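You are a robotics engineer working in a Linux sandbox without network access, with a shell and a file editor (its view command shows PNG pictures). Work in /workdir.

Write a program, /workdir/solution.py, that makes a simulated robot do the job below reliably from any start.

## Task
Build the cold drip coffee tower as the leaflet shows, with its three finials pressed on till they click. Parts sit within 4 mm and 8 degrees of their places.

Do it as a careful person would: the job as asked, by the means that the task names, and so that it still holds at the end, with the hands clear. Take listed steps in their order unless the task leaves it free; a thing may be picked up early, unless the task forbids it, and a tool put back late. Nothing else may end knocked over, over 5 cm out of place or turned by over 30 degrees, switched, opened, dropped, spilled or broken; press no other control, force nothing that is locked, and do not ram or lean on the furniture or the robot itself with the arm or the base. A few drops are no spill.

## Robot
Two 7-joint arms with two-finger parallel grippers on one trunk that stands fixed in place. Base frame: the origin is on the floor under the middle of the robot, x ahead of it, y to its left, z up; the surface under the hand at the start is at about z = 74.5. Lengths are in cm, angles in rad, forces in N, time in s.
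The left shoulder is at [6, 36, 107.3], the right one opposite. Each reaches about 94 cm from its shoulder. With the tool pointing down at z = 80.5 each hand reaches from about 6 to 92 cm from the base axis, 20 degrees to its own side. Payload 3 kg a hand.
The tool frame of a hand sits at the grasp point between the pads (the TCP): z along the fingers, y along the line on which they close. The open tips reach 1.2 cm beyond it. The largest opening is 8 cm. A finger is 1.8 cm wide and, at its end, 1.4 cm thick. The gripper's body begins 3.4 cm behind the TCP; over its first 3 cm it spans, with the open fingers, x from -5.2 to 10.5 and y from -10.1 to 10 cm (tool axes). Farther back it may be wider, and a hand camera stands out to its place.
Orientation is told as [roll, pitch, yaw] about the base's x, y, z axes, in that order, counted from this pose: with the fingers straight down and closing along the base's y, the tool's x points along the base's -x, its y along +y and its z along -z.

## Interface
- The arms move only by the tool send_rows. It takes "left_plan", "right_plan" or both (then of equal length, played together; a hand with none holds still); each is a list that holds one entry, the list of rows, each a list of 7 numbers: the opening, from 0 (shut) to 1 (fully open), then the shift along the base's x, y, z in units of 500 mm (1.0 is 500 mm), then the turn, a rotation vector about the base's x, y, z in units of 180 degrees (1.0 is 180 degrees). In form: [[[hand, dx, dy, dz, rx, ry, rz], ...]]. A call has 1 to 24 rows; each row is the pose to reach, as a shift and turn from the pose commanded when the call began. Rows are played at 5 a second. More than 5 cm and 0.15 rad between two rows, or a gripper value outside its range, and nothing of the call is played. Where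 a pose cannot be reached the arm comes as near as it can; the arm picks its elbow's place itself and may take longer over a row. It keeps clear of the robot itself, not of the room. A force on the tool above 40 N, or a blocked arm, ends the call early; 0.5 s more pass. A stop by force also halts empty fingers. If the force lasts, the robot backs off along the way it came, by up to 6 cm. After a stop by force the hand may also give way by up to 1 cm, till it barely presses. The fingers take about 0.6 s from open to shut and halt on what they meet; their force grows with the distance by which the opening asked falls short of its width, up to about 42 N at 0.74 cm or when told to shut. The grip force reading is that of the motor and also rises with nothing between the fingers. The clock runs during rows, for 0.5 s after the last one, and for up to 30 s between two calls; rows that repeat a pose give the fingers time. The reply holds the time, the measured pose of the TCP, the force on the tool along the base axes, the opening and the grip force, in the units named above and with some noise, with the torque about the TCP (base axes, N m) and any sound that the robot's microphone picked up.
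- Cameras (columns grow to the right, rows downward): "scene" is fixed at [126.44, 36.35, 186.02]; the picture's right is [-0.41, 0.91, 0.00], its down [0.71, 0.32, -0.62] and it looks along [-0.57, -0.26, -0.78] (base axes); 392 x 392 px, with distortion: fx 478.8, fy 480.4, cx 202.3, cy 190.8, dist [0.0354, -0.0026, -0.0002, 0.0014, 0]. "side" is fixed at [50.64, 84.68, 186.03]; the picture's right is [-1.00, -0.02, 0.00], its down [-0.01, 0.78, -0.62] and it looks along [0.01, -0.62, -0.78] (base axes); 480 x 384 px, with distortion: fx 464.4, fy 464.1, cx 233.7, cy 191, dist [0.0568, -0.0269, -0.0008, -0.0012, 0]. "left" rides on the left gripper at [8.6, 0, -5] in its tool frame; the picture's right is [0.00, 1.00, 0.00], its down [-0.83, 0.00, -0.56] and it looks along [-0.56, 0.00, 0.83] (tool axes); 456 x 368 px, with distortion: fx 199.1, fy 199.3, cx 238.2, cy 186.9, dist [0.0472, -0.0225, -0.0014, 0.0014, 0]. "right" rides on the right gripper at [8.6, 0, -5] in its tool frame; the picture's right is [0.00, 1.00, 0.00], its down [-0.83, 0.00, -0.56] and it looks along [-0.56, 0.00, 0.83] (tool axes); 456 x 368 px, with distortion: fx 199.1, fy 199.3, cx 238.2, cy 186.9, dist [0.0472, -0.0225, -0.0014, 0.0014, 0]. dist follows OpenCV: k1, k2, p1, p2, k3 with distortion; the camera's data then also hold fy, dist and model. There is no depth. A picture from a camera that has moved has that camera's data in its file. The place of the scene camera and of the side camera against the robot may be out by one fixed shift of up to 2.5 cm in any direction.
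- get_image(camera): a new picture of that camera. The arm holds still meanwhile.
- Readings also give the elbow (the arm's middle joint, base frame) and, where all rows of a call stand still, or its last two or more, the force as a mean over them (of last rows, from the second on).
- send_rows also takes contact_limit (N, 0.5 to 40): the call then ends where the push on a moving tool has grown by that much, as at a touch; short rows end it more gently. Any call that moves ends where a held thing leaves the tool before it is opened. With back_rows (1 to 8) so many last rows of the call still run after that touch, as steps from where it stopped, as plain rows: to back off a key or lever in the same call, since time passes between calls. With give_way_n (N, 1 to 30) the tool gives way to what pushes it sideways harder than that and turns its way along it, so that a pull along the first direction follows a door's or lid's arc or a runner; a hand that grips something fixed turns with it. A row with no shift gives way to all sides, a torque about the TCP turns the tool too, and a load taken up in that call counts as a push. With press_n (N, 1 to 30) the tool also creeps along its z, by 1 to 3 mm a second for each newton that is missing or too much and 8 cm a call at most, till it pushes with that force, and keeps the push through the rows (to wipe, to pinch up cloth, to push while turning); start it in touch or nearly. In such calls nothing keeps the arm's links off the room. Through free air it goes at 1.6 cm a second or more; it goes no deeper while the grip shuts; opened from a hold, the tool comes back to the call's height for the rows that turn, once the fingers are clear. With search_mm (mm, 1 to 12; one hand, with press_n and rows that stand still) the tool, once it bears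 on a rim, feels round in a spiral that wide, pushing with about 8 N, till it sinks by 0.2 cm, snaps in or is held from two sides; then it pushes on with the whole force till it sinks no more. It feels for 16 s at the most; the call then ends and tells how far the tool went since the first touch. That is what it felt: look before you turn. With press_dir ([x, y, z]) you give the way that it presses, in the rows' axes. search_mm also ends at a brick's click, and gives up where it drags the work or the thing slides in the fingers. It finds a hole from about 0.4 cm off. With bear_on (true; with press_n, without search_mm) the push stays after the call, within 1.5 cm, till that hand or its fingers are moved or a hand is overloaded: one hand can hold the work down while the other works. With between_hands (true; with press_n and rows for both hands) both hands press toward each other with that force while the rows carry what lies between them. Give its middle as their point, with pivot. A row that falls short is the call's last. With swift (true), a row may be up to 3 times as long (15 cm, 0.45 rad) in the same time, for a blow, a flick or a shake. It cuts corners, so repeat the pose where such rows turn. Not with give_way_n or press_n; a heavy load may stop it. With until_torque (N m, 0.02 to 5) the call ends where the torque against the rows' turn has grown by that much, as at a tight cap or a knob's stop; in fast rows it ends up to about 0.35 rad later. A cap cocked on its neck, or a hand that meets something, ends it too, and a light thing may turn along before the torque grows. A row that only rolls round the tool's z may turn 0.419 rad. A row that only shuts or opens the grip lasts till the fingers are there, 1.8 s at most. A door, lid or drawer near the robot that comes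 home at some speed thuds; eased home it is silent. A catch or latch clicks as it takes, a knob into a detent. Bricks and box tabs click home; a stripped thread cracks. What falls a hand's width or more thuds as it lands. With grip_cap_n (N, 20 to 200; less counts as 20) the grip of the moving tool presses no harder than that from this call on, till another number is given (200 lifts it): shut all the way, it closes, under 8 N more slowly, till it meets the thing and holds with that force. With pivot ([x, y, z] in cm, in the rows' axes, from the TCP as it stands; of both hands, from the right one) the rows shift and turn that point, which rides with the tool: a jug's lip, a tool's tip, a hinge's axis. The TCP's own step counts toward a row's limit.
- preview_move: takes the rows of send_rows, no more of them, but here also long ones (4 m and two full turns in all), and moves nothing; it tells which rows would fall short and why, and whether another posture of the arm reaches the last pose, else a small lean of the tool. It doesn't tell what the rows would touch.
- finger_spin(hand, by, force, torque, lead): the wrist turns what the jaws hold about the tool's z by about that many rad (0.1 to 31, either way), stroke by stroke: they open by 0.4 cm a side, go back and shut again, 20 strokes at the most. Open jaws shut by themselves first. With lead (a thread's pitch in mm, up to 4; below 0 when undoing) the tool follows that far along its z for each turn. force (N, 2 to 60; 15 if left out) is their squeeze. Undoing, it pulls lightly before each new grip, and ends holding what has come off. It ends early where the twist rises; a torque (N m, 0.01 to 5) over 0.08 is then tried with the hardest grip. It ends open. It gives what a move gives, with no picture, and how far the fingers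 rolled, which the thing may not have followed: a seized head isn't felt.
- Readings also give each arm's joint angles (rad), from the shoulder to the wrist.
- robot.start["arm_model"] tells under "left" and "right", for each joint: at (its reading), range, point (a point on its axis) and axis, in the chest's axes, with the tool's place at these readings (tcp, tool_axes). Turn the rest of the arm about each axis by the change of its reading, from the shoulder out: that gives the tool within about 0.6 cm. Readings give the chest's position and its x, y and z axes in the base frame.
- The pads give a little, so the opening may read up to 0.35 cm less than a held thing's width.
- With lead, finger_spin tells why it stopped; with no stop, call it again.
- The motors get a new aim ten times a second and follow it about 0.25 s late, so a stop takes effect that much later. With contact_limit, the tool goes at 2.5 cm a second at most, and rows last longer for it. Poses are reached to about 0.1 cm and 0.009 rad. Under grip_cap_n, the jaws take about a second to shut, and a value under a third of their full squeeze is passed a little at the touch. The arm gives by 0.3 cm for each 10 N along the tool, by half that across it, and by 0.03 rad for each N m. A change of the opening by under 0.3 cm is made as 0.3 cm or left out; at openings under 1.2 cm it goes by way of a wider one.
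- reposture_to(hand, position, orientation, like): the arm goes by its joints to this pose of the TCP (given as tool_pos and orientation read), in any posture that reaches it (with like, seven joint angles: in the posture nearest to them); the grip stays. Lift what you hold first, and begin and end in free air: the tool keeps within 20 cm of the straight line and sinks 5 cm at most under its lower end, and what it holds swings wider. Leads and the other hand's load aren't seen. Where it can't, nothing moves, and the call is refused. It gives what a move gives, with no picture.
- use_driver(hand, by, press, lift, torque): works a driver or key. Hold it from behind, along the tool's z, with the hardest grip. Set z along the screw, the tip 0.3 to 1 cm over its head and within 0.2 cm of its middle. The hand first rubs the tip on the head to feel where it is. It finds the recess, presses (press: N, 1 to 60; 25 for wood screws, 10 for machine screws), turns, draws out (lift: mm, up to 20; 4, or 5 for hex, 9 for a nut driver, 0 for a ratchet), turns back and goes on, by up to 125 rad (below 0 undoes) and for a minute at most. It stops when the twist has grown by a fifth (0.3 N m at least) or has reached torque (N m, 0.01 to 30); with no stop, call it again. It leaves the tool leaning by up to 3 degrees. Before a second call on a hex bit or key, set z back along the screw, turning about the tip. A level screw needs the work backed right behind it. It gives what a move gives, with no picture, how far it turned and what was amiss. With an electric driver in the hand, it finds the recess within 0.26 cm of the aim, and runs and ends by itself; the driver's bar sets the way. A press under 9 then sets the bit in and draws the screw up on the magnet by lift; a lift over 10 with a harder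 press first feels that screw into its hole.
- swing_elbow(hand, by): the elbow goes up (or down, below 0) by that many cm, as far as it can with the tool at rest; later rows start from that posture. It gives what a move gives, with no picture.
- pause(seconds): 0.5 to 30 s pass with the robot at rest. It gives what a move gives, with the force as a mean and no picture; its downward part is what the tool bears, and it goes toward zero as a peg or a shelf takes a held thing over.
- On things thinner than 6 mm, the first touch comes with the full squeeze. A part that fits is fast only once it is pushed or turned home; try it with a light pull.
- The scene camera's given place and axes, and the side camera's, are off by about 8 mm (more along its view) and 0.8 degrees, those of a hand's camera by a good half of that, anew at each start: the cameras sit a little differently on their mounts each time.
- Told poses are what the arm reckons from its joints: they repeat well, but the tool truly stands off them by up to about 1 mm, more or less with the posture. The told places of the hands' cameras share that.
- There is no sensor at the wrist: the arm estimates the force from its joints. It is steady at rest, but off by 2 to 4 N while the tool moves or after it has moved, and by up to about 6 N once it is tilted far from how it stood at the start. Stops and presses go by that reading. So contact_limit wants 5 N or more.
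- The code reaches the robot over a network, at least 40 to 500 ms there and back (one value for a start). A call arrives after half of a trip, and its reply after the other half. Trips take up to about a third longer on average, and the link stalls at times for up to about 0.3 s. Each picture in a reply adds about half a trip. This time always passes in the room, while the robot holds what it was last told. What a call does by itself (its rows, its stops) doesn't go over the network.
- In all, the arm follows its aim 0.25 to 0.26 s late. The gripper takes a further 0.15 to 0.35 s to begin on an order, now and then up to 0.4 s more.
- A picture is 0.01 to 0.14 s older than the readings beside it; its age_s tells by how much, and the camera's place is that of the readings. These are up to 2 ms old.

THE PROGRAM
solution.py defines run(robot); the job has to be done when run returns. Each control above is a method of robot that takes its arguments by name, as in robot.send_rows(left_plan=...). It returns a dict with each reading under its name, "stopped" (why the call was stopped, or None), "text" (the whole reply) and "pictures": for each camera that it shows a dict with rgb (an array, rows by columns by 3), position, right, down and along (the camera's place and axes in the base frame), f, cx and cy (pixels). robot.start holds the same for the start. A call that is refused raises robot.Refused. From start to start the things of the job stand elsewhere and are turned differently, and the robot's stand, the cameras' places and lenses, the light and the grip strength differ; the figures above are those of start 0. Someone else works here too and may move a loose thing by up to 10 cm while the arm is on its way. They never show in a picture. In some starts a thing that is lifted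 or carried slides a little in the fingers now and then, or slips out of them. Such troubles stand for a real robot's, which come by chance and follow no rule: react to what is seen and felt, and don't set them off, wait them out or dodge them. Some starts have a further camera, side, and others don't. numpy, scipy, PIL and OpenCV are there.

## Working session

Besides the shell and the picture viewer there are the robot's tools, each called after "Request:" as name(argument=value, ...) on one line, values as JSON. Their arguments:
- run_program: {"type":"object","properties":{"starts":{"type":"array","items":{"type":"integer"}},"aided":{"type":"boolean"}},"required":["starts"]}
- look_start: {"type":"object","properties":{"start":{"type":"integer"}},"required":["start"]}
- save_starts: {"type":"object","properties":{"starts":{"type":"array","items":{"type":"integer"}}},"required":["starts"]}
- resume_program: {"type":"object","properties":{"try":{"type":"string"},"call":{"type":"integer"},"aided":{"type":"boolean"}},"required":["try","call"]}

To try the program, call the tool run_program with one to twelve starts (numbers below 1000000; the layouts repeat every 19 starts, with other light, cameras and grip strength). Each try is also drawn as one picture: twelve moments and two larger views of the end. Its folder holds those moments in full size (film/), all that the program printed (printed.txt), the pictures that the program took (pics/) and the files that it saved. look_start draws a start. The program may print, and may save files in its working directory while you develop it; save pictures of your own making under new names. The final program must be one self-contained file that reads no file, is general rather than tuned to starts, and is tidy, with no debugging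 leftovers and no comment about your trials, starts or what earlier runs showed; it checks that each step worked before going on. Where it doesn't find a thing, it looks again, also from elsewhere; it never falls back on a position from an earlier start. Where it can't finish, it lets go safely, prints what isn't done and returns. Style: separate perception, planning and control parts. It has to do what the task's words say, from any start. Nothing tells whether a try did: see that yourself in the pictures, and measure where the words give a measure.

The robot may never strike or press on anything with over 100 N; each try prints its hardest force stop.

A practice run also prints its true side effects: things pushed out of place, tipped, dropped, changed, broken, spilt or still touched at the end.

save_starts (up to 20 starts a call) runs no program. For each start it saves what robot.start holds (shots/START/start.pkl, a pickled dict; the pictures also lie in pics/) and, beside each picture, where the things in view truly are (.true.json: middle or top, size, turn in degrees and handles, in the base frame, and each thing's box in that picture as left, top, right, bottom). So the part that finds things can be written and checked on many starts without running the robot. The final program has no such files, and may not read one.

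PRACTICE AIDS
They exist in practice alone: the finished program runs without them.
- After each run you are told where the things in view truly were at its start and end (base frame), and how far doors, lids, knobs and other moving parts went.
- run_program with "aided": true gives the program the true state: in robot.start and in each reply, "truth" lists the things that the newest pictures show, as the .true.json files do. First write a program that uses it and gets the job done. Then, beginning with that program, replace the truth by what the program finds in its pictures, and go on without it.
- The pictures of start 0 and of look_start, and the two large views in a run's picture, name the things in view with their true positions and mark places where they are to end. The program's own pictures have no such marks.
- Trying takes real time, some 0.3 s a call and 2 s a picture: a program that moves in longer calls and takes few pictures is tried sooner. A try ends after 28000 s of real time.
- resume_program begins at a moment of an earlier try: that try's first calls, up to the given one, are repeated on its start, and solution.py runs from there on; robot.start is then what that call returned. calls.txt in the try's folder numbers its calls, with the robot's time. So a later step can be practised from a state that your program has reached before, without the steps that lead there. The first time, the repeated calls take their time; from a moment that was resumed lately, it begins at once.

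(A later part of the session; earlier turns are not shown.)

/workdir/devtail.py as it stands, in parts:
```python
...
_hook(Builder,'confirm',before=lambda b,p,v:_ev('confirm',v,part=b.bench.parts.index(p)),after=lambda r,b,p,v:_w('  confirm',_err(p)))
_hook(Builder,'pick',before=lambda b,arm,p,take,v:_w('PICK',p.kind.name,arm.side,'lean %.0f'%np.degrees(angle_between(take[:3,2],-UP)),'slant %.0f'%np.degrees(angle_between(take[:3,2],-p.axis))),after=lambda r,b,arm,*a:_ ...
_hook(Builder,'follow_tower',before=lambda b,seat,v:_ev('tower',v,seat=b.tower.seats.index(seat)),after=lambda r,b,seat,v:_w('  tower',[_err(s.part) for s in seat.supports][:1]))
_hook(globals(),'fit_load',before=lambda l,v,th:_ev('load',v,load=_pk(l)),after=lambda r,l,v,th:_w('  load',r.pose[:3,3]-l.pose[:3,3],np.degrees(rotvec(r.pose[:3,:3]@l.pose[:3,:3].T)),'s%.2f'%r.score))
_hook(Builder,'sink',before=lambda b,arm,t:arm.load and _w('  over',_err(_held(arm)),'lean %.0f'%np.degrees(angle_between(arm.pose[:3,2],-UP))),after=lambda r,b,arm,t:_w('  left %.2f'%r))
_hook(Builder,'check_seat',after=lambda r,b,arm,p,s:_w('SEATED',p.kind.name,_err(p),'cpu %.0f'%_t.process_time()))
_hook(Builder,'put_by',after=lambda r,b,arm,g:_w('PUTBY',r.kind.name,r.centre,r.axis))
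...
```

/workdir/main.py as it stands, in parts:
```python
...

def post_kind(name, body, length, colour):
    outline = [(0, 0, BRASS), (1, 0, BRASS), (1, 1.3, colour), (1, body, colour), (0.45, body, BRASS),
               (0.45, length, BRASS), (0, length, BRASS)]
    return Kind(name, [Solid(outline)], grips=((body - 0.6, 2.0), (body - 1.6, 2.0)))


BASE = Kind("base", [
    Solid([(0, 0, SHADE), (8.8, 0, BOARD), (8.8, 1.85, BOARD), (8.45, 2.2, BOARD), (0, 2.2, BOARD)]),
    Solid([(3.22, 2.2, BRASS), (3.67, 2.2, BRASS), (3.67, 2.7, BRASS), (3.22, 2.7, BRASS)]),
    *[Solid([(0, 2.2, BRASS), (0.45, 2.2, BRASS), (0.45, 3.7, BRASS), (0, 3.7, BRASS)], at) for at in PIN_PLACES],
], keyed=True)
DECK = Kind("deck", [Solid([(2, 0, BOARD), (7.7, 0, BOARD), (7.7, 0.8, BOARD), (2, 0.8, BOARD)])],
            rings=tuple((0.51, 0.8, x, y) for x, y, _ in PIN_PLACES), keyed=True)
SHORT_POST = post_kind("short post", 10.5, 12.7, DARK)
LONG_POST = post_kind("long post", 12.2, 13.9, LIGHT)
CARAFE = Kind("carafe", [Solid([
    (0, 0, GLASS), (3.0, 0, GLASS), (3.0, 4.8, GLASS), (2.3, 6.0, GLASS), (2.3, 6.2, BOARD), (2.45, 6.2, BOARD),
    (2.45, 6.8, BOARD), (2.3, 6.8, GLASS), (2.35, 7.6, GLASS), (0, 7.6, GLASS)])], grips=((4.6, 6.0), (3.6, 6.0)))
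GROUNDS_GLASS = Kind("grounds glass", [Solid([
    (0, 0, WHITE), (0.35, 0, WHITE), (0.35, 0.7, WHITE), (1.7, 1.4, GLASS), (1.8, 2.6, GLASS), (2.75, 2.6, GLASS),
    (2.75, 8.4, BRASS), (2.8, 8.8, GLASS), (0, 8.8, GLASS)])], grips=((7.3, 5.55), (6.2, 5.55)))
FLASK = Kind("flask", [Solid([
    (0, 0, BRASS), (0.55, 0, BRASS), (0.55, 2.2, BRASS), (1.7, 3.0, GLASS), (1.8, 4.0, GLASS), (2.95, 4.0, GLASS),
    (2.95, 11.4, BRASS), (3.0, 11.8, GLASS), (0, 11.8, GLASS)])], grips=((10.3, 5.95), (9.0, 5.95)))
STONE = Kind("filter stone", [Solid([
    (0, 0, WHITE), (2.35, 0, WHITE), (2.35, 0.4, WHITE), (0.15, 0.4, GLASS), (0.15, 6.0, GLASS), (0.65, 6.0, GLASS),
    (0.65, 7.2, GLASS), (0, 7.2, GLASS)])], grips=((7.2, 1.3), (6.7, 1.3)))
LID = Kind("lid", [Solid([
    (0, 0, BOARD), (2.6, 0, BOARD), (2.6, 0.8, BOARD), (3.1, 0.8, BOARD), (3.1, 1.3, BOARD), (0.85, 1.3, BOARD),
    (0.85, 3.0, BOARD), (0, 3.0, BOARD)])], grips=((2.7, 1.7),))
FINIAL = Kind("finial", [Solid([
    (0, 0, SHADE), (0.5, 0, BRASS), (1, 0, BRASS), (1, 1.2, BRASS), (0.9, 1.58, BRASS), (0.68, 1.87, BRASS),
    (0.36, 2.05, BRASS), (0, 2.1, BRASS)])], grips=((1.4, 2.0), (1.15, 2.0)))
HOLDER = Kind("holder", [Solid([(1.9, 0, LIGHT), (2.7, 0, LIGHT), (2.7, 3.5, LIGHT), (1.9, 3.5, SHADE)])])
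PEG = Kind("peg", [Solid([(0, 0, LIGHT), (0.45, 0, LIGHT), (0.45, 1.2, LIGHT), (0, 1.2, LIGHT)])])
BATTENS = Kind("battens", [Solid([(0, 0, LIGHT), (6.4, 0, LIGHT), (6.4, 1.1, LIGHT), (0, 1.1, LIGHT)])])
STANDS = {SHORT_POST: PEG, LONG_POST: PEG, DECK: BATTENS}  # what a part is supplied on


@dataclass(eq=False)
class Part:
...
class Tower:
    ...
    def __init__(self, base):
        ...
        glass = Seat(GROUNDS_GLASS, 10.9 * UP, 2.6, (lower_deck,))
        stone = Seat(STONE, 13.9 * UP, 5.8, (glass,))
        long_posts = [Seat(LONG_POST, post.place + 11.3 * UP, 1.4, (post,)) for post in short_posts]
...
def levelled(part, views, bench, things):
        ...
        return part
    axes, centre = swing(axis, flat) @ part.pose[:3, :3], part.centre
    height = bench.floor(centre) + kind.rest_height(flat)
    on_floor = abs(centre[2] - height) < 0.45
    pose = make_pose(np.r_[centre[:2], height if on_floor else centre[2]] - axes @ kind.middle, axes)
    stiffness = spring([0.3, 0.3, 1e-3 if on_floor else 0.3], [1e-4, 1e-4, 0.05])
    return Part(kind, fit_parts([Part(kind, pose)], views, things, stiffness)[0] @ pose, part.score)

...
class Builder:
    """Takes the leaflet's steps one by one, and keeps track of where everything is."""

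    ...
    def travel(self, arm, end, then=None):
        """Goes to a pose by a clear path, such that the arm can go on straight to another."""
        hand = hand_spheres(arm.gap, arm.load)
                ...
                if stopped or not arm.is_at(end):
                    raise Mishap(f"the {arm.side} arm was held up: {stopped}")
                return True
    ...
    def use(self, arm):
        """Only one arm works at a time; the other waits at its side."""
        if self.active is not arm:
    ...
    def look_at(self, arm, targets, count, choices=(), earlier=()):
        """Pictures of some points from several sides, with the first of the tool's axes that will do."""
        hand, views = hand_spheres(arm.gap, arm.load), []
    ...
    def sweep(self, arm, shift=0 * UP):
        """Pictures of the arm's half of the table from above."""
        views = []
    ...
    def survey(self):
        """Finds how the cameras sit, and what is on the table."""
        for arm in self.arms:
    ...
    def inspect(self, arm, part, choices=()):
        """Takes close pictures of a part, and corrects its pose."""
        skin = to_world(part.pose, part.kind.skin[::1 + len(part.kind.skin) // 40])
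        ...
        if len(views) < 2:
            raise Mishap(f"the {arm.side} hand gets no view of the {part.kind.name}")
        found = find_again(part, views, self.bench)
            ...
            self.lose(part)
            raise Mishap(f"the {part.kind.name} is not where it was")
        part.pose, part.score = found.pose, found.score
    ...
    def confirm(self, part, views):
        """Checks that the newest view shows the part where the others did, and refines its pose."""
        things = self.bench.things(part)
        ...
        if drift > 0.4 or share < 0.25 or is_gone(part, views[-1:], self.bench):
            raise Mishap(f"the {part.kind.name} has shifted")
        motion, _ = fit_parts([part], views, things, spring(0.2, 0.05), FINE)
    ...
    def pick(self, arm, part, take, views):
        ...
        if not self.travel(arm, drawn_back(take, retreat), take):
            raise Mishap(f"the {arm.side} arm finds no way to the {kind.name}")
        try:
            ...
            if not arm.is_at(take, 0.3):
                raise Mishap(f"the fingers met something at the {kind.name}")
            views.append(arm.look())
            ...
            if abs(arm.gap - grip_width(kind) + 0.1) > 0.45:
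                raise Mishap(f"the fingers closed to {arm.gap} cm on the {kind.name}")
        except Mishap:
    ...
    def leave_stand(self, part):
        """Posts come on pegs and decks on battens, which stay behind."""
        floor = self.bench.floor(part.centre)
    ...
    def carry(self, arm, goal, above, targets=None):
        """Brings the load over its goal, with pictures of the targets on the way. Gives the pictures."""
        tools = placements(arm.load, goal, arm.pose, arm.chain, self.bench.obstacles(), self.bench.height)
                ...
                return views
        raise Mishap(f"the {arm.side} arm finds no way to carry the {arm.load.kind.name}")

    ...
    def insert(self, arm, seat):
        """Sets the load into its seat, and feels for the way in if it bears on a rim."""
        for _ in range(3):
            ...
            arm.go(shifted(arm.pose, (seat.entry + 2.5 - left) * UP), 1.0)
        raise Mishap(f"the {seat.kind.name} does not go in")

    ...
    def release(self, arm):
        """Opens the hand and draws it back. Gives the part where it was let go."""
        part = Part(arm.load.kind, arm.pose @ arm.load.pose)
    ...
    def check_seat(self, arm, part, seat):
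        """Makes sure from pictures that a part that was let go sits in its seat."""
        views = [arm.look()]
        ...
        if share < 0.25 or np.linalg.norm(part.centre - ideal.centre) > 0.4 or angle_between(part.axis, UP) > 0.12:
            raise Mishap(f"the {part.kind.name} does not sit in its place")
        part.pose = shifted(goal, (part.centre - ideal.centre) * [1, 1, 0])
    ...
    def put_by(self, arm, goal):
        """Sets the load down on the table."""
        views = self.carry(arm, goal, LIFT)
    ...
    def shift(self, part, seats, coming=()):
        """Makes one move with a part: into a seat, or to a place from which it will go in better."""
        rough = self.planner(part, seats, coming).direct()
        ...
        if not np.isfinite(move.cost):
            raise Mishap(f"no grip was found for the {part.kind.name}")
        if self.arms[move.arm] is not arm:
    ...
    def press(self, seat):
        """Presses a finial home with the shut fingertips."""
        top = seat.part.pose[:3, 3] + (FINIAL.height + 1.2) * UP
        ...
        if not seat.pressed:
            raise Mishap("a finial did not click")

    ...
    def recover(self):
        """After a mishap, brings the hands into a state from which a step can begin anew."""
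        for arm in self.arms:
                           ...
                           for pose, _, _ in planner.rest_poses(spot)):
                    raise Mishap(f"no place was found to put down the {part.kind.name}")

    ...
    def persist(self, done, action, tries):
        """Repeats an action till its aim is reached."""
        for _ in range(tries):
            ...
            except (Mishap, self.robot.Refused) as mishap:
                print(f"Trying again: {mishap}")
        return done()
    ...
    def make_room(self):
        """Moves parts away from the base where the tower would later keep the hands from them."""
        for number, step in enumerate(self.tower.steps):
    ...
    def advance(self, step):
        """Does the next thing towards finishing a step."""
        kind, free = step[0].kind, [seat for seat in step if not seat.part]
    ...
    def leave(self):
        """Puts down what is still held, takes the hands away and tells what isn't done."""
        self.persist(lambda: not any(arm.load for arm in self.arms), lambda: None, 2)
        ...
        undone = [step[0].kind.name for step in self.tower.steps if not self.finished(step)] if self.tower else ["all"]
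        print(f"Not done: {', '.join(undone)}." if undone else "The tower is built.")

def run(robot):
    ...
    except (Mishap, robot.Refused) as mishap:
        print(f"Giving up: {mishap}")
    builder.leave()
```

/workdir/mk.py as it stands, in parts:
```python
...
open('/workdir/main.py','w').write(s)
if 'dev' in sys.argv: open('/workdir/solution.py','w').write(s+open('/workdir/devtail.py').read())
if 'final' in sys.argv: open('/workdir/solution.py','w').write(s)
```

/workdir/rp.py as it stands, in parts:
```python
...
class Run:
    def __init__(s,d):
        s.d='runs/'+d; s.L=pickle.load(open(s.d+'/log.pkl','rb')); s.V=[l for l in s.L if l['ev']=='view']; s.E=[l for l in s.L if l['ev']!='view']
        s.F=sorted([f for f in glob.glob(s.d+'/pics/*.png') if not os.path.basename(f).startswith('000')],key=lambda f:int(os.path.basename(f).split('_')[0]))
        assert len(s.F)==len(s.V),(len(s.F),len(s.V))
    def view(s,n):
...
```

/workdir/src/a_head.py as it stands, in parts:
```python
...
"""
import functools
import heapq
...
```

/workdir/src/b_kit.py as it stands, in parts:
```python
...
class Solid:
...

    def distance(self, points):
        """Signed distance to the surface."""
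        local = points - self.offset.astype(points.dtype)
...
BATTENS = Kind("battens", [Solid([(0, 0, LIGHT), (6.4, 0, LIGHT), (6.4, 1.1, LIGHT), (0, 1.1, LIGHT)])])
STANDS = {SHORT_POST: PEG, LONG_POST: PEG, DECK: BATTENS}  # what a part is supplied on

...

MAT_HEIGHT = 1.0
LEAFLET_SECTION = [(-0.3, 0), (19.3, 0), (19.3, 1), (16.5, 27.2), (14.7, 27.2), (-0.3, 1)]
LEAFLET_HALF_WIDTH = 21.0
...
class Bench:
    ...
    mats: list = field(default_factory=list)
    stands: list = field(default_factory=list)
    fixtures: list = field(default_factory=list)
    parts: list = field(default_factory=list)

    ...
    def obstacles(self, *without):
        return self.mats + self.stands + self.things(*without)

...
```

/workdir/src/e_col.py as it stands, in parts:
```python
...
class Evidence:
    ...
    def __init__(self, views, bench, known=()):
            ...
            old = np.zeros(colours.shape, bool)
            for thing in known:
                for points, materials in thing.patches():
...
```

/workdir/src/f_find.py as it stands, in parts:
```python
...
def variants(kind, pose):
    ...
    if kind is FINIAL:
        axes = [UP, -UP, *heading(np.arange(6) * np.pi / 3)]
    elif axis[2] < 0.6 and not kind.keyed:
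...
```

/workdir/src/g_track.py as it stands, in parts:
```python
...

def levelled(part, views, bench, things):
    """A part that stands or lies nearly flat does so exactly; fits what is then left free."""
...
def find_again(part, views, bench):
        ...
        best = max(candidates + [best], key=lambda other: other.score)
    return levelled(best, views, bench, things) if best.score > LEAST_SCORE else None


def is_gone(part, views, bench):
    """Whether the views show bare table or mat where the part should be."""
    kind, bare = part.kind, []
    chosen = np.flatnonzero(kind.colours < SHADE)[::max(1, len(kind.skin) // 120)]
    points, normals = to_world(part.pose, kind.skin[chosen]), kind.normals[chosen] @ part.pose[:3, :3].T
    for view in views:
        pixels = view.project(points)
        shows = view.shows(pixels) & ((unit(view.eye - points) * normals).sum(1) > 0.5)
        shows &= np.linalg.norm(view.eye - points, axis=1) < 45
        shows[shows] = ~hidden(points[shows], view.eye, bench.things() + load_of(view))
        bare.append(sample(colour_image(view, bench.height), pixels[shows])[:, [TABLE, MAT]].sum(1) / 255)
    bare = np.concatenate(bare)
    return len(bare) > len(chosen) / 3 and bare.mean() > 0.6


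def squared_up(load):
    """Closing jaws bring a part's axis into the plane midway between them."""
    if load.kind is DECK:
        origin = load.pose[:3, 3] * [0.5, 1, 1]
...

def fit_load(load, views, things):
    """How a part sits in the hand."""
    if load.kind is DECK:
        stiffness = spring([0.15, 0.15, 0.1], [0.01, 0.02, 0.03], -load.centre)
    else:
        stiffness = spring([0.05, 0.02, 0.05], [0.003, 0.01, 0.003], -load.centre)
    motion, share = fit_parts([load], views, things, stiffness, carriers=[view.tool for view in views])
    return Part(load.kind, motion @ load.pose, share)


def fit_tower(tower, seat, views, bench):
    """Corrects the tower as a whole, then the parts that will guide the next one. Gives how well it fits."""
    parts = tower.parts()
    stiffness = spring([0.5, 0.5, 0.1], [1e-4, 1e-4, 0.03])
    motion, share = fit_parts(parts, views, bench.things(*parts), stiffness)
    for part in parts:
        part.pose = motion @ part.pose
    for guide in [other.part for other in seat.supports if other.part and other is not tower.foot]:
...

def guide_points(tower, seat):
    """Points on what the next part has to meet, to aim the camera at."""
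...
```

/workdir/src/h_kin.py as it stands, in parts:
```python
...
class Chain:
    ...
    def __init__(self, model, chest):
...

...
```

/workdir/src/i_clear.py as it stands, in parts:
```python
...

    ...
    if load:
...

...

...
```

```bash
cd /workdir && python - <<'E'
s=open('src/b_kit.py').read()
a=s.index("def post_kind");b=s.index("HOLDER = Kind")
s=s[:a]+'''def post_kind(name, body, length, colour):
    outline = [(0, 0, BRASS), (0.98, 0, BRASS), (0.98, 1.65, colour), (0.98, body, colour), (0.48, body, BRASS),
               (0.48, length - 0.2, BRASS), (0.32, length, BRASS), (0, length, BRASS)]
    return Kind(name, [Solid(outline)], grips=((body - 0.6, 2.0), (body - 1.6, 2.0)))


def vessel_kind(name, nozzle, shoulder, radius, length):
    """A glass with a nozzle and a neck below its shoulder, and a brass band round its mouth."""
    outline = [*nozzle, (1.65, shoulder - 1.1, GLASS), (1.65, shoulder, GLASS), (radius - 0.2, shoulder, GLASS),
               (radius, shoulder + 0.22, GLASS), (radius, length - 0.3, BRASS), (radius, length, BRASS),
               (radius - 0.23, length, BRASS), (radius - 0.23, length - 0.3, GLASS), (0, length - 0.3, GLASS)]
    return Kind(name, [Solid(outline)], grips=((length - 1.6, 2 * radius), (length - 2.8, 2 * radius)))


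BASE = Kind("base", [
    Solid([(0, 0, SHADE), (8.8, 0, BOARD), (8.8, 1.85, BOARD), (8.45, 2.2, BOARD), (0, 2.2, BOARD)]),
    Solid([(3.22, 2.2, BRASS), (3.67, 2.2, BRASS), (3.67, 2.7, BRASS), (3.22, 2.7, BRASS)]),
    *[Solid([(0, 2.2, BRASS), (0.48, 2.2, BRASS), (0.48, 3.5, BRASS), (0.32, 3.7, BRASS), (0, 3.7, BRASS)], place)
      for place in PIN_PLACES],
], keyed=True)
DECK = Kind("deck", [Solid([(2.02, 0, BOARD), (7.67, 0, BOARD), (7.67, 0.65, BOARD), (7.55, 0.8, BOARD),
                            (2.02, 0.8, BOARD)])], rings=tuple((0.53, 0.8, x, y) for x, y, _ in PIN_PLACES), keyed=True)
SHORT_POST = post_kind("short post", 10.5, 12.7, DARK)
LONG_POST = post_kind("long post", 12.2, 13.9, LIGHT)
CARAFE = Kind("carafe", [Solid([
    (0, 0, GLASS), (2.8, 0, GLASS), (3.0, 0.2, GLASS), (3.0, 4.92, GLASS), (2.34, 6.45, BOARD), (2.34, 7.11, BOARD),
    (2.16, 7.11, GLASS), (2.32, 7.6, GLASS), (2.08, 7.6, GLASS), (1.93, 7.25, BOARD), (1.93, 6.6, GLASS),
    (0, 6.6, GLASS)])], grips=((4.6, 6.0), (3.6, 6.0)))
GROUNDS_GLASS = vessel_kind("grounds glass", [(0, 0, WHITE), (0.35, 0, WHITE), (0.35, 0.7, WHITE), (1.4, 1.3, GLASS)],
                            2.6, 2.8, 8.9)
FLASK = vessel_kind("flask", [(0, 0, BRASS), (0.2, 0, BRASS), (0.2, 0.8, BRASS), (0.57, 1.0, BRASS),
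                              (0.57, 2.35, BRASS), (1.3, 2.7, GLASS)], 4.0, 3.0, 11.9)
STONE = Kind("filter stone", [Solid([
    (0, 0, WHITE), (2.15, 0, WHITE), (2.35, 0.33, WHITE), (2.27, 0.5, WHITE), (0.2, 0.5, GLASS), (0.2, 6.1, GLASS),
    (0.7, 6.1, GLASS), (0.7, 7.0, GLASS), (0.5, 7.2, GLASS), (0, 7.2, GLASS)])], grips=((7.25, 1.4), (6.7, 1.4)))
LID = Kind("lid", [Solid([
    (0, 0, BOARD), (2.4, 0, BOARD), (2.7, 0.3, BOARD), (2.7, 0.8, BOARD), (3.08, 0.8, BOARD), (3.08, 1.18, BOARD),
    (2.9, 1.38, BOARD), (0.88, 1.38, BOARD), (0.88, 2.66, BOARD), (0.6, 3.0, BOARD), (0, 3.0, BOARD)])],
    grips=((2.75, 1.76),))
FINIAL = Kind("finial", [Solid([
    (0, 0.6, DARK), (0.5, 0.6, DARK), (0.5, 0, BRASS), (0.98, 0, BRASS), (0.98, 1.27, BRASS), (0.85, 1.55, BRASS),
    (0.67, 1.79, BRASS), (0.33, 2.01, BRASS), (0, 2.1, BRASS)])], grips=((1.4, 2.0), (1.15, 2.0)))
'''+s[b:]
s=s.replace("stone = Seat(STONE, 13.9 * UP, 5.8,","stone = Seat(STONE, 13.9 * UP, 5.9,")
open('src/b_kit.py','w').write(s)
s=open('src/g_track.py').read()
s=s.replace('''    axes, centre = swing(axis, flat) @ part.pose[:3, :3], part.centre
    height = bench.floor(centre) + kind.rest_height(flat)
    on_floor = abs(centre[2] - height) < 0.45
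    pose = make_pose(np.r_[centre[:2], height if on_floor else centre[2]] - axes @ kind.middle, axes)
    stiffness = spring([0.3, 0.3, 1e-3 if on_floor else 0.3], [1e-4, 1e-4, 0.05])
''','''    axes = swing(axis, flat) @ part.pose[:3, :3]
    pose = make_pose(part.centre - axes @ kind.middle, axes)
    stiffness = spring(0.2, [1e-4, 1e-4, 0.05])
''')
open('src/g_track.py','w').write(s)
E
python mk.py; cat > u6.py <<'E'
from rp import *
import sys
from main import *
for d in sys.argv[1:]:
    R=Run(d); last=None
    for e in R.E:
        if e['ev']=='confirm': last=e
        if e['ev']=='load':
            B=R.bench(last); p=B.parts[last['part']]; V=R.views(last)
            p.pose=fit_parts([p],V,B.things(p),spring(.2,.05))[0]@p.pose; p=levelled(p,V,B.things(p) and B,B.things(p))
            l=squared_up(Part(p.kind,inverse(V[-1].tool)@p.pose)); W=R.views(e); B2=R.bench(e)
            o=''
            for st in (spring([.3,.02,.3],[.003,.05,.003],-l.centre) if l.kind is not DECK else spring([.15,.15,.1],[.02,.03,.03],-l.centre),):
                mo,sh=fit_parts([l],W,B2.things(),st,carriers=[v.tool for v in W]); r=mo@l.pose
                o+=f"tcp{to_world(mo,np.zeros((1,3)))[0]} end{r[:3,3]-l.pose[:3,3]} {np.degrees(rotvec(mo[:3,:3]))} s{sh:.2f}"
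            print(W[0].side[0],l.kind.name[:7].ljust(7),o)
E
OMP_NUM_THREADS=1 python u6.py 010_start4 010_start12
```

```text
l carafe  tcp[ 0.    0.03 -0.13] end[-0.24  0.05 -0.14] [-0.28 -3.19 -0.01] s0.59
l short p tcp[-0.22  0.03  0.08] end[-0.03  0.01  0.08] [ 0.11  1.11 -0.  ] s0.81
l short p tcp[-0.06  0.02 -0.05] end[ 0.01  0.01 -0.05] [ 0.1   0.42 -0.  ] s0.85
l short p tcp[ 0.02  0.02 -0.04] end[-0.03  0.04 -0.04] [-0.07 -0.27  0.  ] s0.86
l deck    tcp[-0.02  0.02 -0.03] end[-0.11  0.02 -0.02] [-0.1  -0.03 -1.05] s0.67
l grounds tcp[-0.01  0.03 -0.01] end[-0.03  0.07 -0.01] [-0.3  -0.23  0.  ] s0.66
l filter  tcp[ 0.22 -0.   -0.16] end[ 0.15 -0.02 -0.16] [ 0.09 -0.56  0.  ] s0.69
r long po tcp[0.01 0.03 0.03] end[ 0.07 -0.02  0.03] [ 0.22  0.33 -0.  ] s0.71
r long po tcp[-0.1   0.02  0.  ] end[0.   0.05 0.  ] [-0.11  0.52  0.  ] s0.83
r long po tcp[-0.08  0.03  0.03] end[ 0.02 -0.01  0.03] [ 0.16  0.49 -0.  ] s0.83
r deck    tcp[-0.03 -0.04 -0.02] end[-0.07 -0.04 -0.02] [-0.01  0.29  0.52] s0.73
r finial  tcp[-0.26 -0.01  0.2 ] end[-0.26 -0.01  0.2 ] [ 0.04 -0.26 -0.12] s0.63
r finial  tcp[-0.13  0.02  0.07] end[-0.11  0.02  0.07] [-0.06  0.42  0.  ] s0.82
l finial  tcp[-0.16  0.02  0.13] end[-0.14  0.03  0.13] [-0.03  0.73  0.  ] s0.89
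r flask   tcp[-0.02  0.02  0.02] end[-0.02  0.01  0.02] [ 0.05  0.03 -0.  ] s0.69
r lid     tcp[-0.07  0.02  0.02] end[-0.03  0.02  0.02] [-0.04  0.62 -0.  ] s0.74
r carafe  tcp[-0.11  0.04 -0.02] end[-0.25  0.02  0.02] [ 0.13 -1.64 -0.04] s0.51
r short p tcp[-0.42  0.01  0.22] end[-0.22 -0.02  0.22] [ 0.21  1.18 -0.  ] s0.73
l short p tcp[ 0.05  0.04 -0.06] end[ 0.03  0.   -0.06] [ 0.23 -0.11  0.  ] s0.82
l short p tcp[-0.03  0.05 -0.03] end[ 0.02  0.12 -0.03] [-0.38  0.27 -0.  ] s0.82
r deck    tcp[ 0.   -0.05 -0.02] end[-0.04 -0.05 -0.02] [-0.04  0.21  0.53] s0.46
l grounds tcp[-0.04  0.04  0.03] end[-0.03 -0.01  0.03] [ 0.43  0.08 -0.  ] s0.71
l filter  tcp[ 0.09  0.03 -0.08] end[ 0.06  0.04 -0.08] [-0.06 -0.23  0.  ] s0.71
r long po tcp[-0.21  0.02  0.08] end[ 0.05 -0.08  0.07] [ 0.47  1.27 -0.01] s0.69
r long po tcp[-0.09  0.    0.09] end[-0.02  0.04  0.09] [-0.16  0.35  0.  ] s0.55
r long po tcp[-0.36  0.02  0.24] end[0.02 0.04 0.24] [-0.1   1.87 -0.  ] s0.71
r deck    tcp[ 0.    0.03 -0.02] end[ 0.02  0.03 -0.04] [-0.21  0.24 -0.14] s0.47
l finial  tcp[-0.04  0.04 -0.01] end[-0.05  0.04  0.01] [-0.05 -0.59  0.07] s0.79
r finial  tcp[-0.28  0.01  0.16] end[-0.3   0.01  0.16] [-0.  -0.4  0. ] s0.84
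r finial  tcp[-0.27  0.01  0.19] end[-0.28  0.01  0.19] [-0.01 -0.18  0.  ] s0.87
r flask   tcp[-0.07 -0.03  0.17] end[ 0.11 -0.02 -0.  ] [-0.04  1.37  0.06] s0.55
r flask   tcp[-0.15  0.05  0.33] end[0.13 0.03 0.05] [ 0.06  2.15 -0.08] s0.51
r lid     tcp[-0.11  0.03  0.07] end[-0.06  0.04  0.07] [-0.13  1.02  0.  ] s0.57
```

```bash
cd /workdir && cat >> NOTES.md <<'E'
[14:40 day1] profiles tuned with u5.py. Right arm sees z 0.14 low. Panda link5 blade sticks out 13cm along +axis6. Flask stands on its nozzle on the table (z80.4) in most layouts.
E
python - <<'E'
def sub(f,a,b,c=1):
    s=open('src/'+f).read(); assert a in s,(f,a); open('src/'+f,'w').write(s.replace(a,b,c))
# kit
sub('b_kit.py','STANDS = {','''HAZE = Kind("haze", [Solid([(0, -30, SHADE), (14, -30, SHADE), (14, 0, GLASS), (0, 0, GLASS)])])
STANDS = {''')
sub('b_kit.py','''    stands: list = field(default_factory=list)
''','''    stands: list = field(default_factory=list)
    hazes: list = field(default_factory=list)  # spaces anywhere within which a part may be
''')
sub('b_kit.py','self.mats + self.stands + self.things','self.mats + self.stands + self.hazes + self.things')
sub('b_kit.py','''HAZE = Kind("haze", [Solid([(0, -30, SHADE), (14, -30, SHADE), (14, 0, GLASS), (0, 0, GLASS)])])
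''','')
sub('b_kit.py','''MAT_HEIGHT = 1.0
''','''def haze(centre, reach, top):
    """The space up to some height, and to some reach round a place."""
    section = [(-reach, -30), (reach, -30), (reach, 0), (-reach, 0)]
    return Prism(make_pose([centre[0], centre[1], top]), section, reach)


MAT_HEIGHT = 1.0
''')
sub('b_kit.py','''    def distance(self, points):
        return self.kind.distance(to_local(''','''    def skin(self, count=40):
        """About so many points on the surface."""
        return to_world(self.pose, self.kind.skin[::1 + len(self.kind.skin) // count])

    def distance(self, points):
        return self.kind.distance(to_local(''')
sub('e_col.py','for thing in known:','for thing in [*known, *load_of(view)]:')
# kinematics
sub('h_kin.py','''        self.points = to_world''','''        self.limits[0, 3] = 0.62  # the controller treats a straighter elbow as stretched
        self.points = to_world''')
sub('h_kin.py','[1, 0, 1, 0, 0.3, 0, 0]','[0.15, 0, 1, 0, 0.1, 0, 0]')
sub('h_kin.py','14, ease=0.2','14, ease=0.4')
sub('h_kin.py','''        return (np.maximum(0, 1 - margin / 0.35) ** 2).sum(-1) + np.maximum(0, 1 - (joints[..., 3] - 0.5) / 0.6) ** 2 \\
            + np.maximum(0, 1 - joints[..., 5] / 0.5) ** 2 + np.maximum(0, np.abs(joints[..., 4]) - 1.2) ** 2''',
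'''        excess = np.concatenate([1 - margin / 0.35, (1.2 - joints[..., 3:4]) / 0.5, 1 - joints[..., 5:6] / 0.5,
                                 np.abs(joints[..., 4:5]) - 1.2], -1)
        return (np.maximum(excess, 0) ** 2).sum(-1)''')
sub('i_clear.py','''    points = chain.forward(joints)[0]
    forearm = points[:, 4:5] + np.array([[0], [0.25], [0.5], [1]]) * (points[:, 3:4] - points[:, 4:5])
''','''    points, axes, _ = chain.forward(joints)
    forearm = points[:, 4:5] - FOREARM[:, :1] * axes[:, 4:5] + FOREARM[:, 1:2] * axes[:, 5:6]
    forearm = np.concatenate([forearm, points[:, 3:4]], 1)
''')
sub('i_clear.py','[7.5, 7, 7, 7.5]','np.r_[FOREARM[:, 2], 8]')
sub('i_clear.py','''def finger_spheres''','''# The forearm bulges to one side of the wrist: how far back, how far along the sixth axis, radius.
FOREARM = np.array([(0, 0, 7), (0, 7.5, 7), (8, 6.5, 7), (16, 3, 7.5), (25, 0, 7.5)])


def finger_spheres''')
sub('i_clear.py','''        skin = load.kind.skin[::1 + len(load.kind.skin) // 90]
        blocks.append(np.c_[to_world(load.pose, skin), np.zeros(len(skin))])''','''        blocks.append(np.pad(load.skin(90), ((0, 0), (0, 1))))''')
sub('i_clear.py','0.03 * across','0.06 * across')
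sub('i_clear.py','.min(1) > -0.5','.min(1) > leeway')
sub('i_clear.py','''    able &= arm_gaps''','''    leeway = min(0.0, arm_gaps(chain, joints[None], things, table_z)[0] - 0.5)
    able &= arm_gaps''')
sub('j_plan.py','''    gaps = np.minimum(gaps, hand_gaps(shifted(flat[chosen], LIFT * UP), hand, things, table_z))
    chosen, gaps = chosen[gaps.min(1) > 0], gaps[gaps.min(1) > 0]
''','''    for shift in (LIFT * UP, -LIFT * flat[:, :3, 2]):
        gaps = np.minimum(gaps, hand_gaps(shifted(flat, shift)[chosen], hand, things, table_z))
        chosen, gaps = chosen[gaps.min(1) > 0], gaps[gaps.min(1) > 0]
''')
# tracking
s=open('src/g_track.py').read()
a=s.index('def is_gone');b=s.index('def squared_up')
s=s[:a]+'''def is_gone(part, views, bench):
    """Whether the views show bare table or mat where the part should be, and not its edges."""
    kind, bare = part.kind, []
    chosen = np.flatnonzero(kind.colours < SHADE)[::max(1, len(kind.skin) // 120)]
    points, normals = to_world(part.pose, kind.skin[chosen]), kind.normals[chosen] @ part.pose[:3, :3].T
    for view in views:
        pixels = view.project(points)
        shows = view.shows(pixels) & ((unit(view.eye - points) * normals).sum(1) > 0.5)
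        shows &= np.linalg.norm(view.eye - points, axis=1) < 45
        shows[shows] = ~hidden(points[shows], view.eye, bench.things() + load_of(view))
        bare.append(sample(colour_image(view, bench.height), pixels[shows])[:, [TABLE, MAT]].sum(1) / 255)
    bare = np.concatenate(bare)
    if len(bare) < len(chosen) / 3 or bare.mean() < 0.6:
        return False
    return fit_parts([part], views, bench.things(part), spring(0.1, 0.01))[1] < LEAST_SHARE


'''+s[b:]
a=s.index('def fit_load');b=s.index('def fit_tower')
s=s[:a]+'''def fit_load(load, views, things):
    """How a part sits in the hand: as before, unless the views plainly show that it has slid or swung."""
    def fitted(slide, stiffness, blurs):
        start = Part(load.kind, shifted(load.pose, slide * UP))
        motion, share = fit_parts([start], views, things, stiffness, blurs, [view.tool for view in views])
        return Part(load.kind, motion @ start.pose, share)

    if load.kind is DECK:
        return fitted(0, spring([0.15, 0.15, 0.1], [0.01, 0.02, 0.03], -load.centre), COARSE_TO_FINE)
    kept = fitted(0, spring([0.005, 0.005, 0.01], 0.001, -load.centre), FINE)
    slides = np.arange(-0.3, 3.1, 0.4) if kept.score < 0.6 else [0]
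    free = spring([0.01, 0.01, 0.3], [0.002, 0.08, 0.002], -load.centre)
    moved = max((fitted(slide, free, COARSE_TO_FINE) for slide in slides), key=lambda part: part.score)
    return moved if moved.score > kept.score + 0.1 else kept


'''+s[b:]
a=s.index('def fit_tower');b=s.index('def guide_points')
s=s[:a]+'''def fit_tower(tower, guides, views, bench):
    """Corrects the tower as a whole, then the parts that will guide the next one. Tells whether it is there."""
    parts = tower.parts()
    stiffness = spring([0.5, 0.5, 0.05], [1e-4, 1e-4, 0.03])
    motion, share = fit_parts(parts, views, bench.things(*parts), stiffness)
    if share < LEAST_SHARE:
        return False
    for part in parts:
        part.pose = motion @ part.pose
    for guide in [seat.part for seat in guides if seat.part and seat is not tower.foot]:
        stiffness = spring([0.04, 0.04, 0.01], 1e-4)
        guide.pose = fit_parts([guide], views, bench.things(guide), stiffness, FINE)[0] @ guide.pose
    return True


def find_tower(tower, views, bench):
    """Looks for a tower that has been moved as a whole. Tells whether it was found."""
    parts, foot = tower.parts(), tower.foot.part.pose
    things = bench.things(*parts)
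    evidence = Evidence(views, bench, things)
    disc = np.concatenate([part.skin(200) for part in parts if part.kind.keyed]) - foot[:3, 3]
    beside = 10.5 * heading(np.arange(40) * np.pi / 20)

    def score(places):
        on, off = (evidence.at(np.pad(places, ((0, 0), (0, 1)))[:, None] + foot[:3, 3] + points)
                   for points in (disc, beside))
        return on[..., [BOARD, DARK]].sum(-1).mean(1) - on[..., TABLE].mean(1) + 0.5 * off[..., TABLE].mean(1)

    place, _ = evolve(score, lattice(*[np.arange(-14.0, 15, 2)] * 2).reshape(-1, 2), 1.0, keep=6, children=8)
    fits = []
    for spin in spun(np.arange(-1.0, 1.1, 0.125)):
        guess = shifted(foot, np.r_[place, 0]) @ spin @ inverse(foot)
        moved = [Part(part.kind, guess @ part.pose) for part in parts]
        motion, share = fit_parts(moved, views, things, spring([0.6, 0.6, 0.05], [1e-4, 1e-4, 0.08]))
        fits.append((share, motion @ guess))
    share, motion = max(fits, key=lambda fit: fit[0])
    for part in parts if share > LEAST_SHARE else []:
        part.pose = motion @ part.pose
    return share > LEAST_SHARE


'''+s[b:]
s=s.replace('''def levelled''','''LEAST_SHARE = 0.36  # of a contour that lies on edges where the part is truly there


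def levelled''',1).replace("-------\n\nLEAST","-------\n\nLEAST")
open('src/g_track.py','w').write(s)
sub('f_find.py','axes = [UP, -UP, *heading(np.arange(6) * np.pi / 3)]','axes = [UP, -UP, *heading(np.arange(8) * np.pi / 4)]')
E
cat > src/k_arm.py <<'E'
# ======================================================================================
# Control
# ======================================================================================

class Mishap(Exception):
    """Something went otherwise than planned; the step may be tried again."""


class Arm:
    """One arm with its gripper and its camera."""

    WIDEST, EMPTY = 8.0, 0.45

    def __init__(self, robot, side):
        self.robot, self.side, self.sign = robot, side, 1 if side == "left" else -1
        chest = make_pose(robot.start["chest position"], np.transpose(robot.start["chest axes"]))
        self.chain = Chain(robot.start["arm_model"][side], chest)
        self.mount = np.eye(4)  # how the camera sits against its told place
        self.offset = np.zeros(3)  # from the tool's reading to its place as the camera's data give it
        self.opening, self.snaps = 1.0, 0
        self.load = None  # the part in the hand, with its pose in the tool's frame
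        self.read(robot.start)

    def read(self, reply):
        axes = Rotation.from_euler("xyz", reply[f"{self.side}_orientation"]).as_matrix() @ TOOL_DOWN
        self.pose = make_pose(reply[f"{self.side}_tool_pos"] + self.offset, axes)
        self.joints = np.array(reply[f"{self.side}_joint angles"])
        self.gap = reply[f"{self.side}_finger_gap"]
        self.snaps += any(line.startswith("heard") and ("snap" in line or "click" in line)
                          for line in reply["text"].splitlines())
        return reply["stopped"]

    def held(self):
        return Part(self.load.kind, self.pose @ self.load.pose)

    def rows(self, path, origin):
        """The rows for a path; their turns run on smoothly past half a turn."""
        turns = rotvec(path[:, :3, :3] @ origin[:3, :3].T)
        for k in range(1, len(turns)):
            same = turns[k] + 2 * np.pi * np.outer([0, -1, 1], unit(turns[k]))
            turns[k] = same[np.argmin(np.linalg.norm(same - turns[k - 1], axis=1))]
        return np.c_[np.full(len(path), self.opening), (path[:, :3, 3] - origin[:3, 3]) / 50, turns / np.pi]

    def send(self, rows, **options):
        """Plays rows and tells why they were stopped, if they were."""
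        stopped = self.read(self.robot.send_rows(**{f"{self.side}_plan": [np.asarray(rows).tolist()]}, **options))
        if self.load and (self.gap < self.EMPTY or "left the tool" in (stopped or "")):
            raise Mishap(f"the {self.load.kind.name} slipped out of the {self.side} hand")
        return stopped

    def stand(self, count=1, **options):
        return self.send([[self.opening, 0, 0, 0, 0, 0, 0]] * count, **options)

    def play(self, path, **options):
        origin = self.pose
        while len(path):
            rows = self.rows(path[:23], origin)
            steps = np.pi * np.linalg.norm(np.diff(rows[:, 4:], axis=0), axis=1)
            count = 1 + int(np.argmax(np.r_[(steps > 0.148) | (np.linalg.norm(rows[1:, 4:], axis=1) > 0.97), True]))
            stopped = self.send(np.r_[rows[:count], rows[count - 1:count]], **options)
            if stopped:
                return stopped
            origin, path = path[count - 1], path[count:]
        return None

    def go(self, pose, stride=4.0, **options):
        """Goes straight to a pose, by the stride in each row."""
        return self.play(path_through(self.pose, pose, stride=stride), **options)

    def is_at(self, pose, within=0.5):
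        return (np.linalg.norm(self.pose[:3, 3] - pose[:3, 3]) < within
                and np.linalg.norm(rotvec(self.pose[:3, :3] @ pose[:3, :3].T)) < within / 10)

    def can_follow(self, path):
        few = path[np.unique(np.linspace(0, len(path) - 1, 24).round().astype(int))]
        try:
            reply = self.robot.preview_move(**{f"{self.side}_plan": [self.rows(few, self.pose).tolist()]})
        except self.robot.Refused:
            return False
        return "fall short" not in reply["text"]

    def set_gap(self, gap):
        if self.opening != gap / self.WIDEST:
            self.opening = gap / self.WIDEST
            self.stand()

    def raise_elbow(self):
        """The elbow sags as the hand turns to and fro; this brings it back up while the tool stays."""
        easy, able = self.chain.solve(self.chain.forward(self.joints[None])[2], self.joints[None], 10, ease=0.4)
        high, now = self.chain.forward(np.r_[easy, [self.joints]])[0][:, 3, 2]
        if able[0] and high > now + 1.5:
            self.read(self.robot.swing_elbow(hand=self.side, by=float(high - now)))

    def reposture(self, pose):
        """Goes to a pose by the joints, into an easy posture."""
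        orientation = Rotation.from_matrix(pose[:3, :3] @ TOOL_DOWN).as_euler("xyz")
        like = self.chain.reach(pose[None])[0][0]
        self.read(self.robot.reposture_to(hand=self.side, position=pose[:3, 3].tolist(),
                                          orientation=orientation.tolist(), like=like.tolist()))

    def look(self):
        picture = self.robot.get_image(camera=self.side)["pictures"][self.side]
        view = View(picture, self.mount, self.gap, self.load)
        self.offset = self.offset + view.tool[:3, 3] - self.pose[:3, 3]
        self.pose = view.tool
        return view


E
cat > src/l_build.py <<'E'
NOMINAL_TABLE = 74.5
TOUCH = 6.0  # the push at which a feeling move ends
STRAY = 10.0  # how far someone else may move a thing
SURVEY_HEIGHT = 33.5
SURVEY_POSES = [(58, 10, 0, 10), (36, 10, 0, 5), (36, 42, 0, 5), (58, 45, 0, 10), (62, 55, -80, 0), (70, 32, -150, 0),
                (45, 50, -70, 10), (45, 8, 60, 5), (66, 12, 50, 15)]  # x, y, yaw and pitch of the left hand


class Builder:
    """Takes the leaflet's steps one by one, and keeps track of where everything is."""

    def __init__(self, robot):
        self.robot = robot
        self.arms = [Arm(robot, "left"), Arm(robot, "right")]
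        self.bench, self.tower, self.active = Bench(NOMINAL_TABLE), None, None
        self.missing = []  # parts that have gone, where they were last
        self.reachable = []  # parts that the tower won't keep the hands from

    # ---- Getting about ---------------------------------------------------------------

    def travel(self, arm, end, then=None):
        """Goes to a pose by a clear path, such that the arm can go on straight to another."""
        arm.raise_elbow()
        hand = hand_spheres(arm.gap, arm.load)
        paths = routes(arm.chain, arm.joints, arm.pose, end, hand, self.bench.obstacles(), self.bench.height, then)
        for path in itertools.islice(paths, 4):
            if arm.can_follow(path if then is None else np.r_[path, [then]]):
                stopped = arm.play(path)
                if stopped or not arm.is_at(end):
                    raise Mishap(f"the {arm.side} arm was held up: {stopped}")
                return True
        return False

    def rise(self, arm, height):
        """Takes the whole hand above a height, straight up or drawn back first."""
        hand = hand_spheres(arm.gap, arm.load)
        lack = -hand_gaps(arm.pose[None], hand, [], height)[0, 0]
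        return lack < 0.5 or any(self.travel(arm, shifted(drawn_back(arm.pose, back), lack * UP)) for back in (0, 4, 9))

    @contextlib.contextmanager
    def wary_of(self, arm, *hazes):
        """Lifts the hand above spaces in which something may be, and keeps the hands out of them meanwhile."""
        hand = hand_spheres(arm.gap, arm.load)
        gaps = hand_gaps(arm.pose[None], hand, hazes, self.bench.height)[0, 1:]
        if gaps.min() < 0:
            self.rise(arm, max(space.pose[2, 3] for space, gap in zip(hazes, gaps) if gap < 0) + 1)
        self.bench.hazes = list(hazes)
        try:
            yield
        finally:
            self.bench.hazes = []

    def park(self, arm):
        pose = make_pose([32, 52 * arm.sign, self.bench.height + 37.5], TOOL_DOWN)
        if not arm.is_at(pose) and not self.travel(arm, pose):
            if not self.rise(arm, self.bench.height + 44):
                raise Mishap(f"the {arm.side} arm finds no way back")
            arm.reposture(shifted(pose, 10 * UP))
            arm.go(pose)
        if np.abs(arm.joints - arm.chain.reach(pose[None])[0][0]).max() > 0.6:
            arm.reposture(pose)

    def use(self, arm):
        """Only one arm works at a time; the other waits at its side."""
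        if self.active is not arm:
            self.park(self.arms[arm is self.arms[0]])
            self.active = arm
        return arm

    def arm_for(self, point):
        return self.use(self.active if self.active and abs(point[1]) < 8 else self.arms[int(point[1] < 0)])

    # ---- Looking ---------------------------------------------------------------------

    def look_at(self, arm, targets, count, choices=(), earlier=()):
        """Pictures of some points from several sides, with the first of the tool's axes that will do."""
        hand, views = hand_spheres(arm.gap, arm.load), []
        for axes in [*choices] if arm.load else [*choices, *[tool_axes(yaw) for yaw in (0, 1.2, -1.2, 2.2, -2.2)]]:
            tools = viewpoints(arm.chain, axes, targets, hand, arm.load, self.bench, count - len(views),
                               [view.eye for view in [*earlier, *views]])
            views += [arm.look() for tool in tools[::-1] if self.travel(arm, tool)]
            if len(views) == count:
                break
        return views

    def look_round(self, arm, centre):
        """Pictures of the table round a place."""
        around = lattice(*[np.linspace(-13, 13, 5)] * 2, [0]).reshape(-1, 3)
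        return self.look_at(arm, np.r_[centre[:2], self.bench.height + 3] + around, 4, [arm.pose[:3, :3]] * bool(arm.load))

    def sweep(self, arm, shift=0 * UP):
        """Pictures of the arm's half of the table from above."""
        views = []
        for x, y, yaw, pitch in SURVEY_POSES:
            pose = make_pose([x, y * arm.sign, self.bench.height + SURVEY_HEIGHT] + shift,
                             tool_axes(np.radians(yaw) * arm.sign, np.radians(pitch)))
            poses = shifted(pose, np.outer([0, 6, 12], UP))
            clear = hand_gaps(poses, hand_spheres(arm.WIDEST), self.bench.obstacles(), self.bench.height).min(1) > 2.5
            if clear.any() and self.travel(self.use(arm), poses[clear][0]):
                arm.set_gap(arm.WIDEST)
                views.append(arm.look())
        return views

    def survey(self):
        """Finds how the cameras sit, and what is on the table."""
        for arm in self.arms:
            arm.go(shifted(arm.pose, max(0, NOMINAL_TABLE + SURVEY_HEIGHT - arm.pose[2, 3]) * UP))
        views, heights = [], []
        for arm in self.arms:
            own = self.sweep(arm)
            arm.mount, height = calibrate(own, NOMINAL_TABLE)
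            views += own
            heights.append(height)
        self.bench = survey_bench(views, float(np.mean(heights)))

    def known(self, kind):
        return [part for part in self.bench.parts if part.kind is kind]

    def loose(self, kind=None):
        fixed = self.tower.parts() if self.tower else []
        return [part for part in self.bench.parts if kind in (None, part.kind) and part not in fixed]

    def lacking(self):
        return {kind: count - len(self.known(kind)) for kind, count in CONTENTS.items() if len(self.known(kind)) < count}

    def lose(self, part):
        if part in self.bench.parts:
            self.bench.parts.remove(part)
        self.missing.append(part)

    def note_gone(self, views, *but):
        """Takes note of the loose parts that these views no longer show."""
        gone = [part for part in self.loose() if part not in but and is_gone(part, views, self.bench)]
        for part in gone:
            self.lose(part)
        return gone

    def search_near(self, part):
        """Looks round the place where a part was last."""
        views = self.look_round(self.arm_for(part.centre), part.centre)
        self.note_gone(views)
        low, high = part.centre[:2] - part.reach - 18, part.centre[:2] + part.reach + 18
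        self.bench.parts += find_parts(self.lacking(), views, self.bench, self.bench.things(), low, high)

    def search_table(self):
        """Looks over the whole table for the parts that are lacking, from other places than before."""
        shift = np.r_[RANDOM.uniform(-5, 5, 2), 0]
        views = [view for arm in self.arms for view in self.sweep(arm, shift)]
        self.note_gone(views)
        low, high = self.bench.outline.min(0), self.bench.outline.max(0)
        self.bench.parts += find_parts(self.lacking(), views, self.bench, self.bench.things(), low, high)
        self.missing = []

    def catch_up(self):
        """Looks for the parts that have gone, before a hand comes near the table again."""
        while self.missing:
            with self.wary_of(self.active, *[haze(part.centre, 18, self.bench.height + 15) for part in self.missing]):
                part = self.missing[0]
                self.search_near(part)
                self.missing = [other for other in self.missing[1:] if other.kind in self.lacking()]
                if part.kind in self.lacking():
                    self.search_table()

    def inspect(self, arm, part, choices=()):
        """Takes close pictures of a part, and corrects its pose."""
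        with self.wary_of(arm, haze(part.centre, part.kind.radius + STRAY, part.skin(200)[:, 2].max() - 1)):
            views = self.look_at(arm, part.skin(), 2 if part.kind in (SHORT_POST, LONG_POST, DECK) else 3, choices)
        if len(views) < 2:
            raise Mishap(f"the {arm.side} hand gets no view of the {part.kind.name}")
        found = find_again(part, views, self.bench)
        if found is None:
            self.lose(part)
            raise Mishap(f"the {part.kind.name} is not where it was")
        part.pose, part.score = found.pose, found.score
        if self.note_gone(views, part):
            raise Mishap(f"the {self.missing[0].kind.name} has been moved")
        return views

    def confirm(self, part, views):
        """Checks that the newest view shows the part where the others did, and refines its pose."""
        things = self.bench.things(part)
        motion, share = fit_parts([part], views[-1:], things, spring([0.3, 0.3, 0.02], 0.01))
        drift = np.linalg.norm(to_world(motion, part.centre[None])[0] - part.centre)
        if drift > 0.4 or share < 0.25 or is_gone(part, views[-1:], self.bench):
            raise Mishap(f"the {part.kind.name} has shifted")
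        motion, _ = fit_parts([part], views, things, spring(0.2, 0.05), FINE)
        part.pose = levelled(Part(part.kind, motion @ part.pose), views, things).pose

    def follow_tower(self, arm, guides, views):
        """Corrects the tower's place from the views. If they don't show it there, finds it anew and says so."""
        if fit_tower(self.tower, guides, views, self.bench):
            return True
        foot = self.tower.foot.part
        top = max(part.pose[2, 3] + part.kind.height for part in self.tower.parts())
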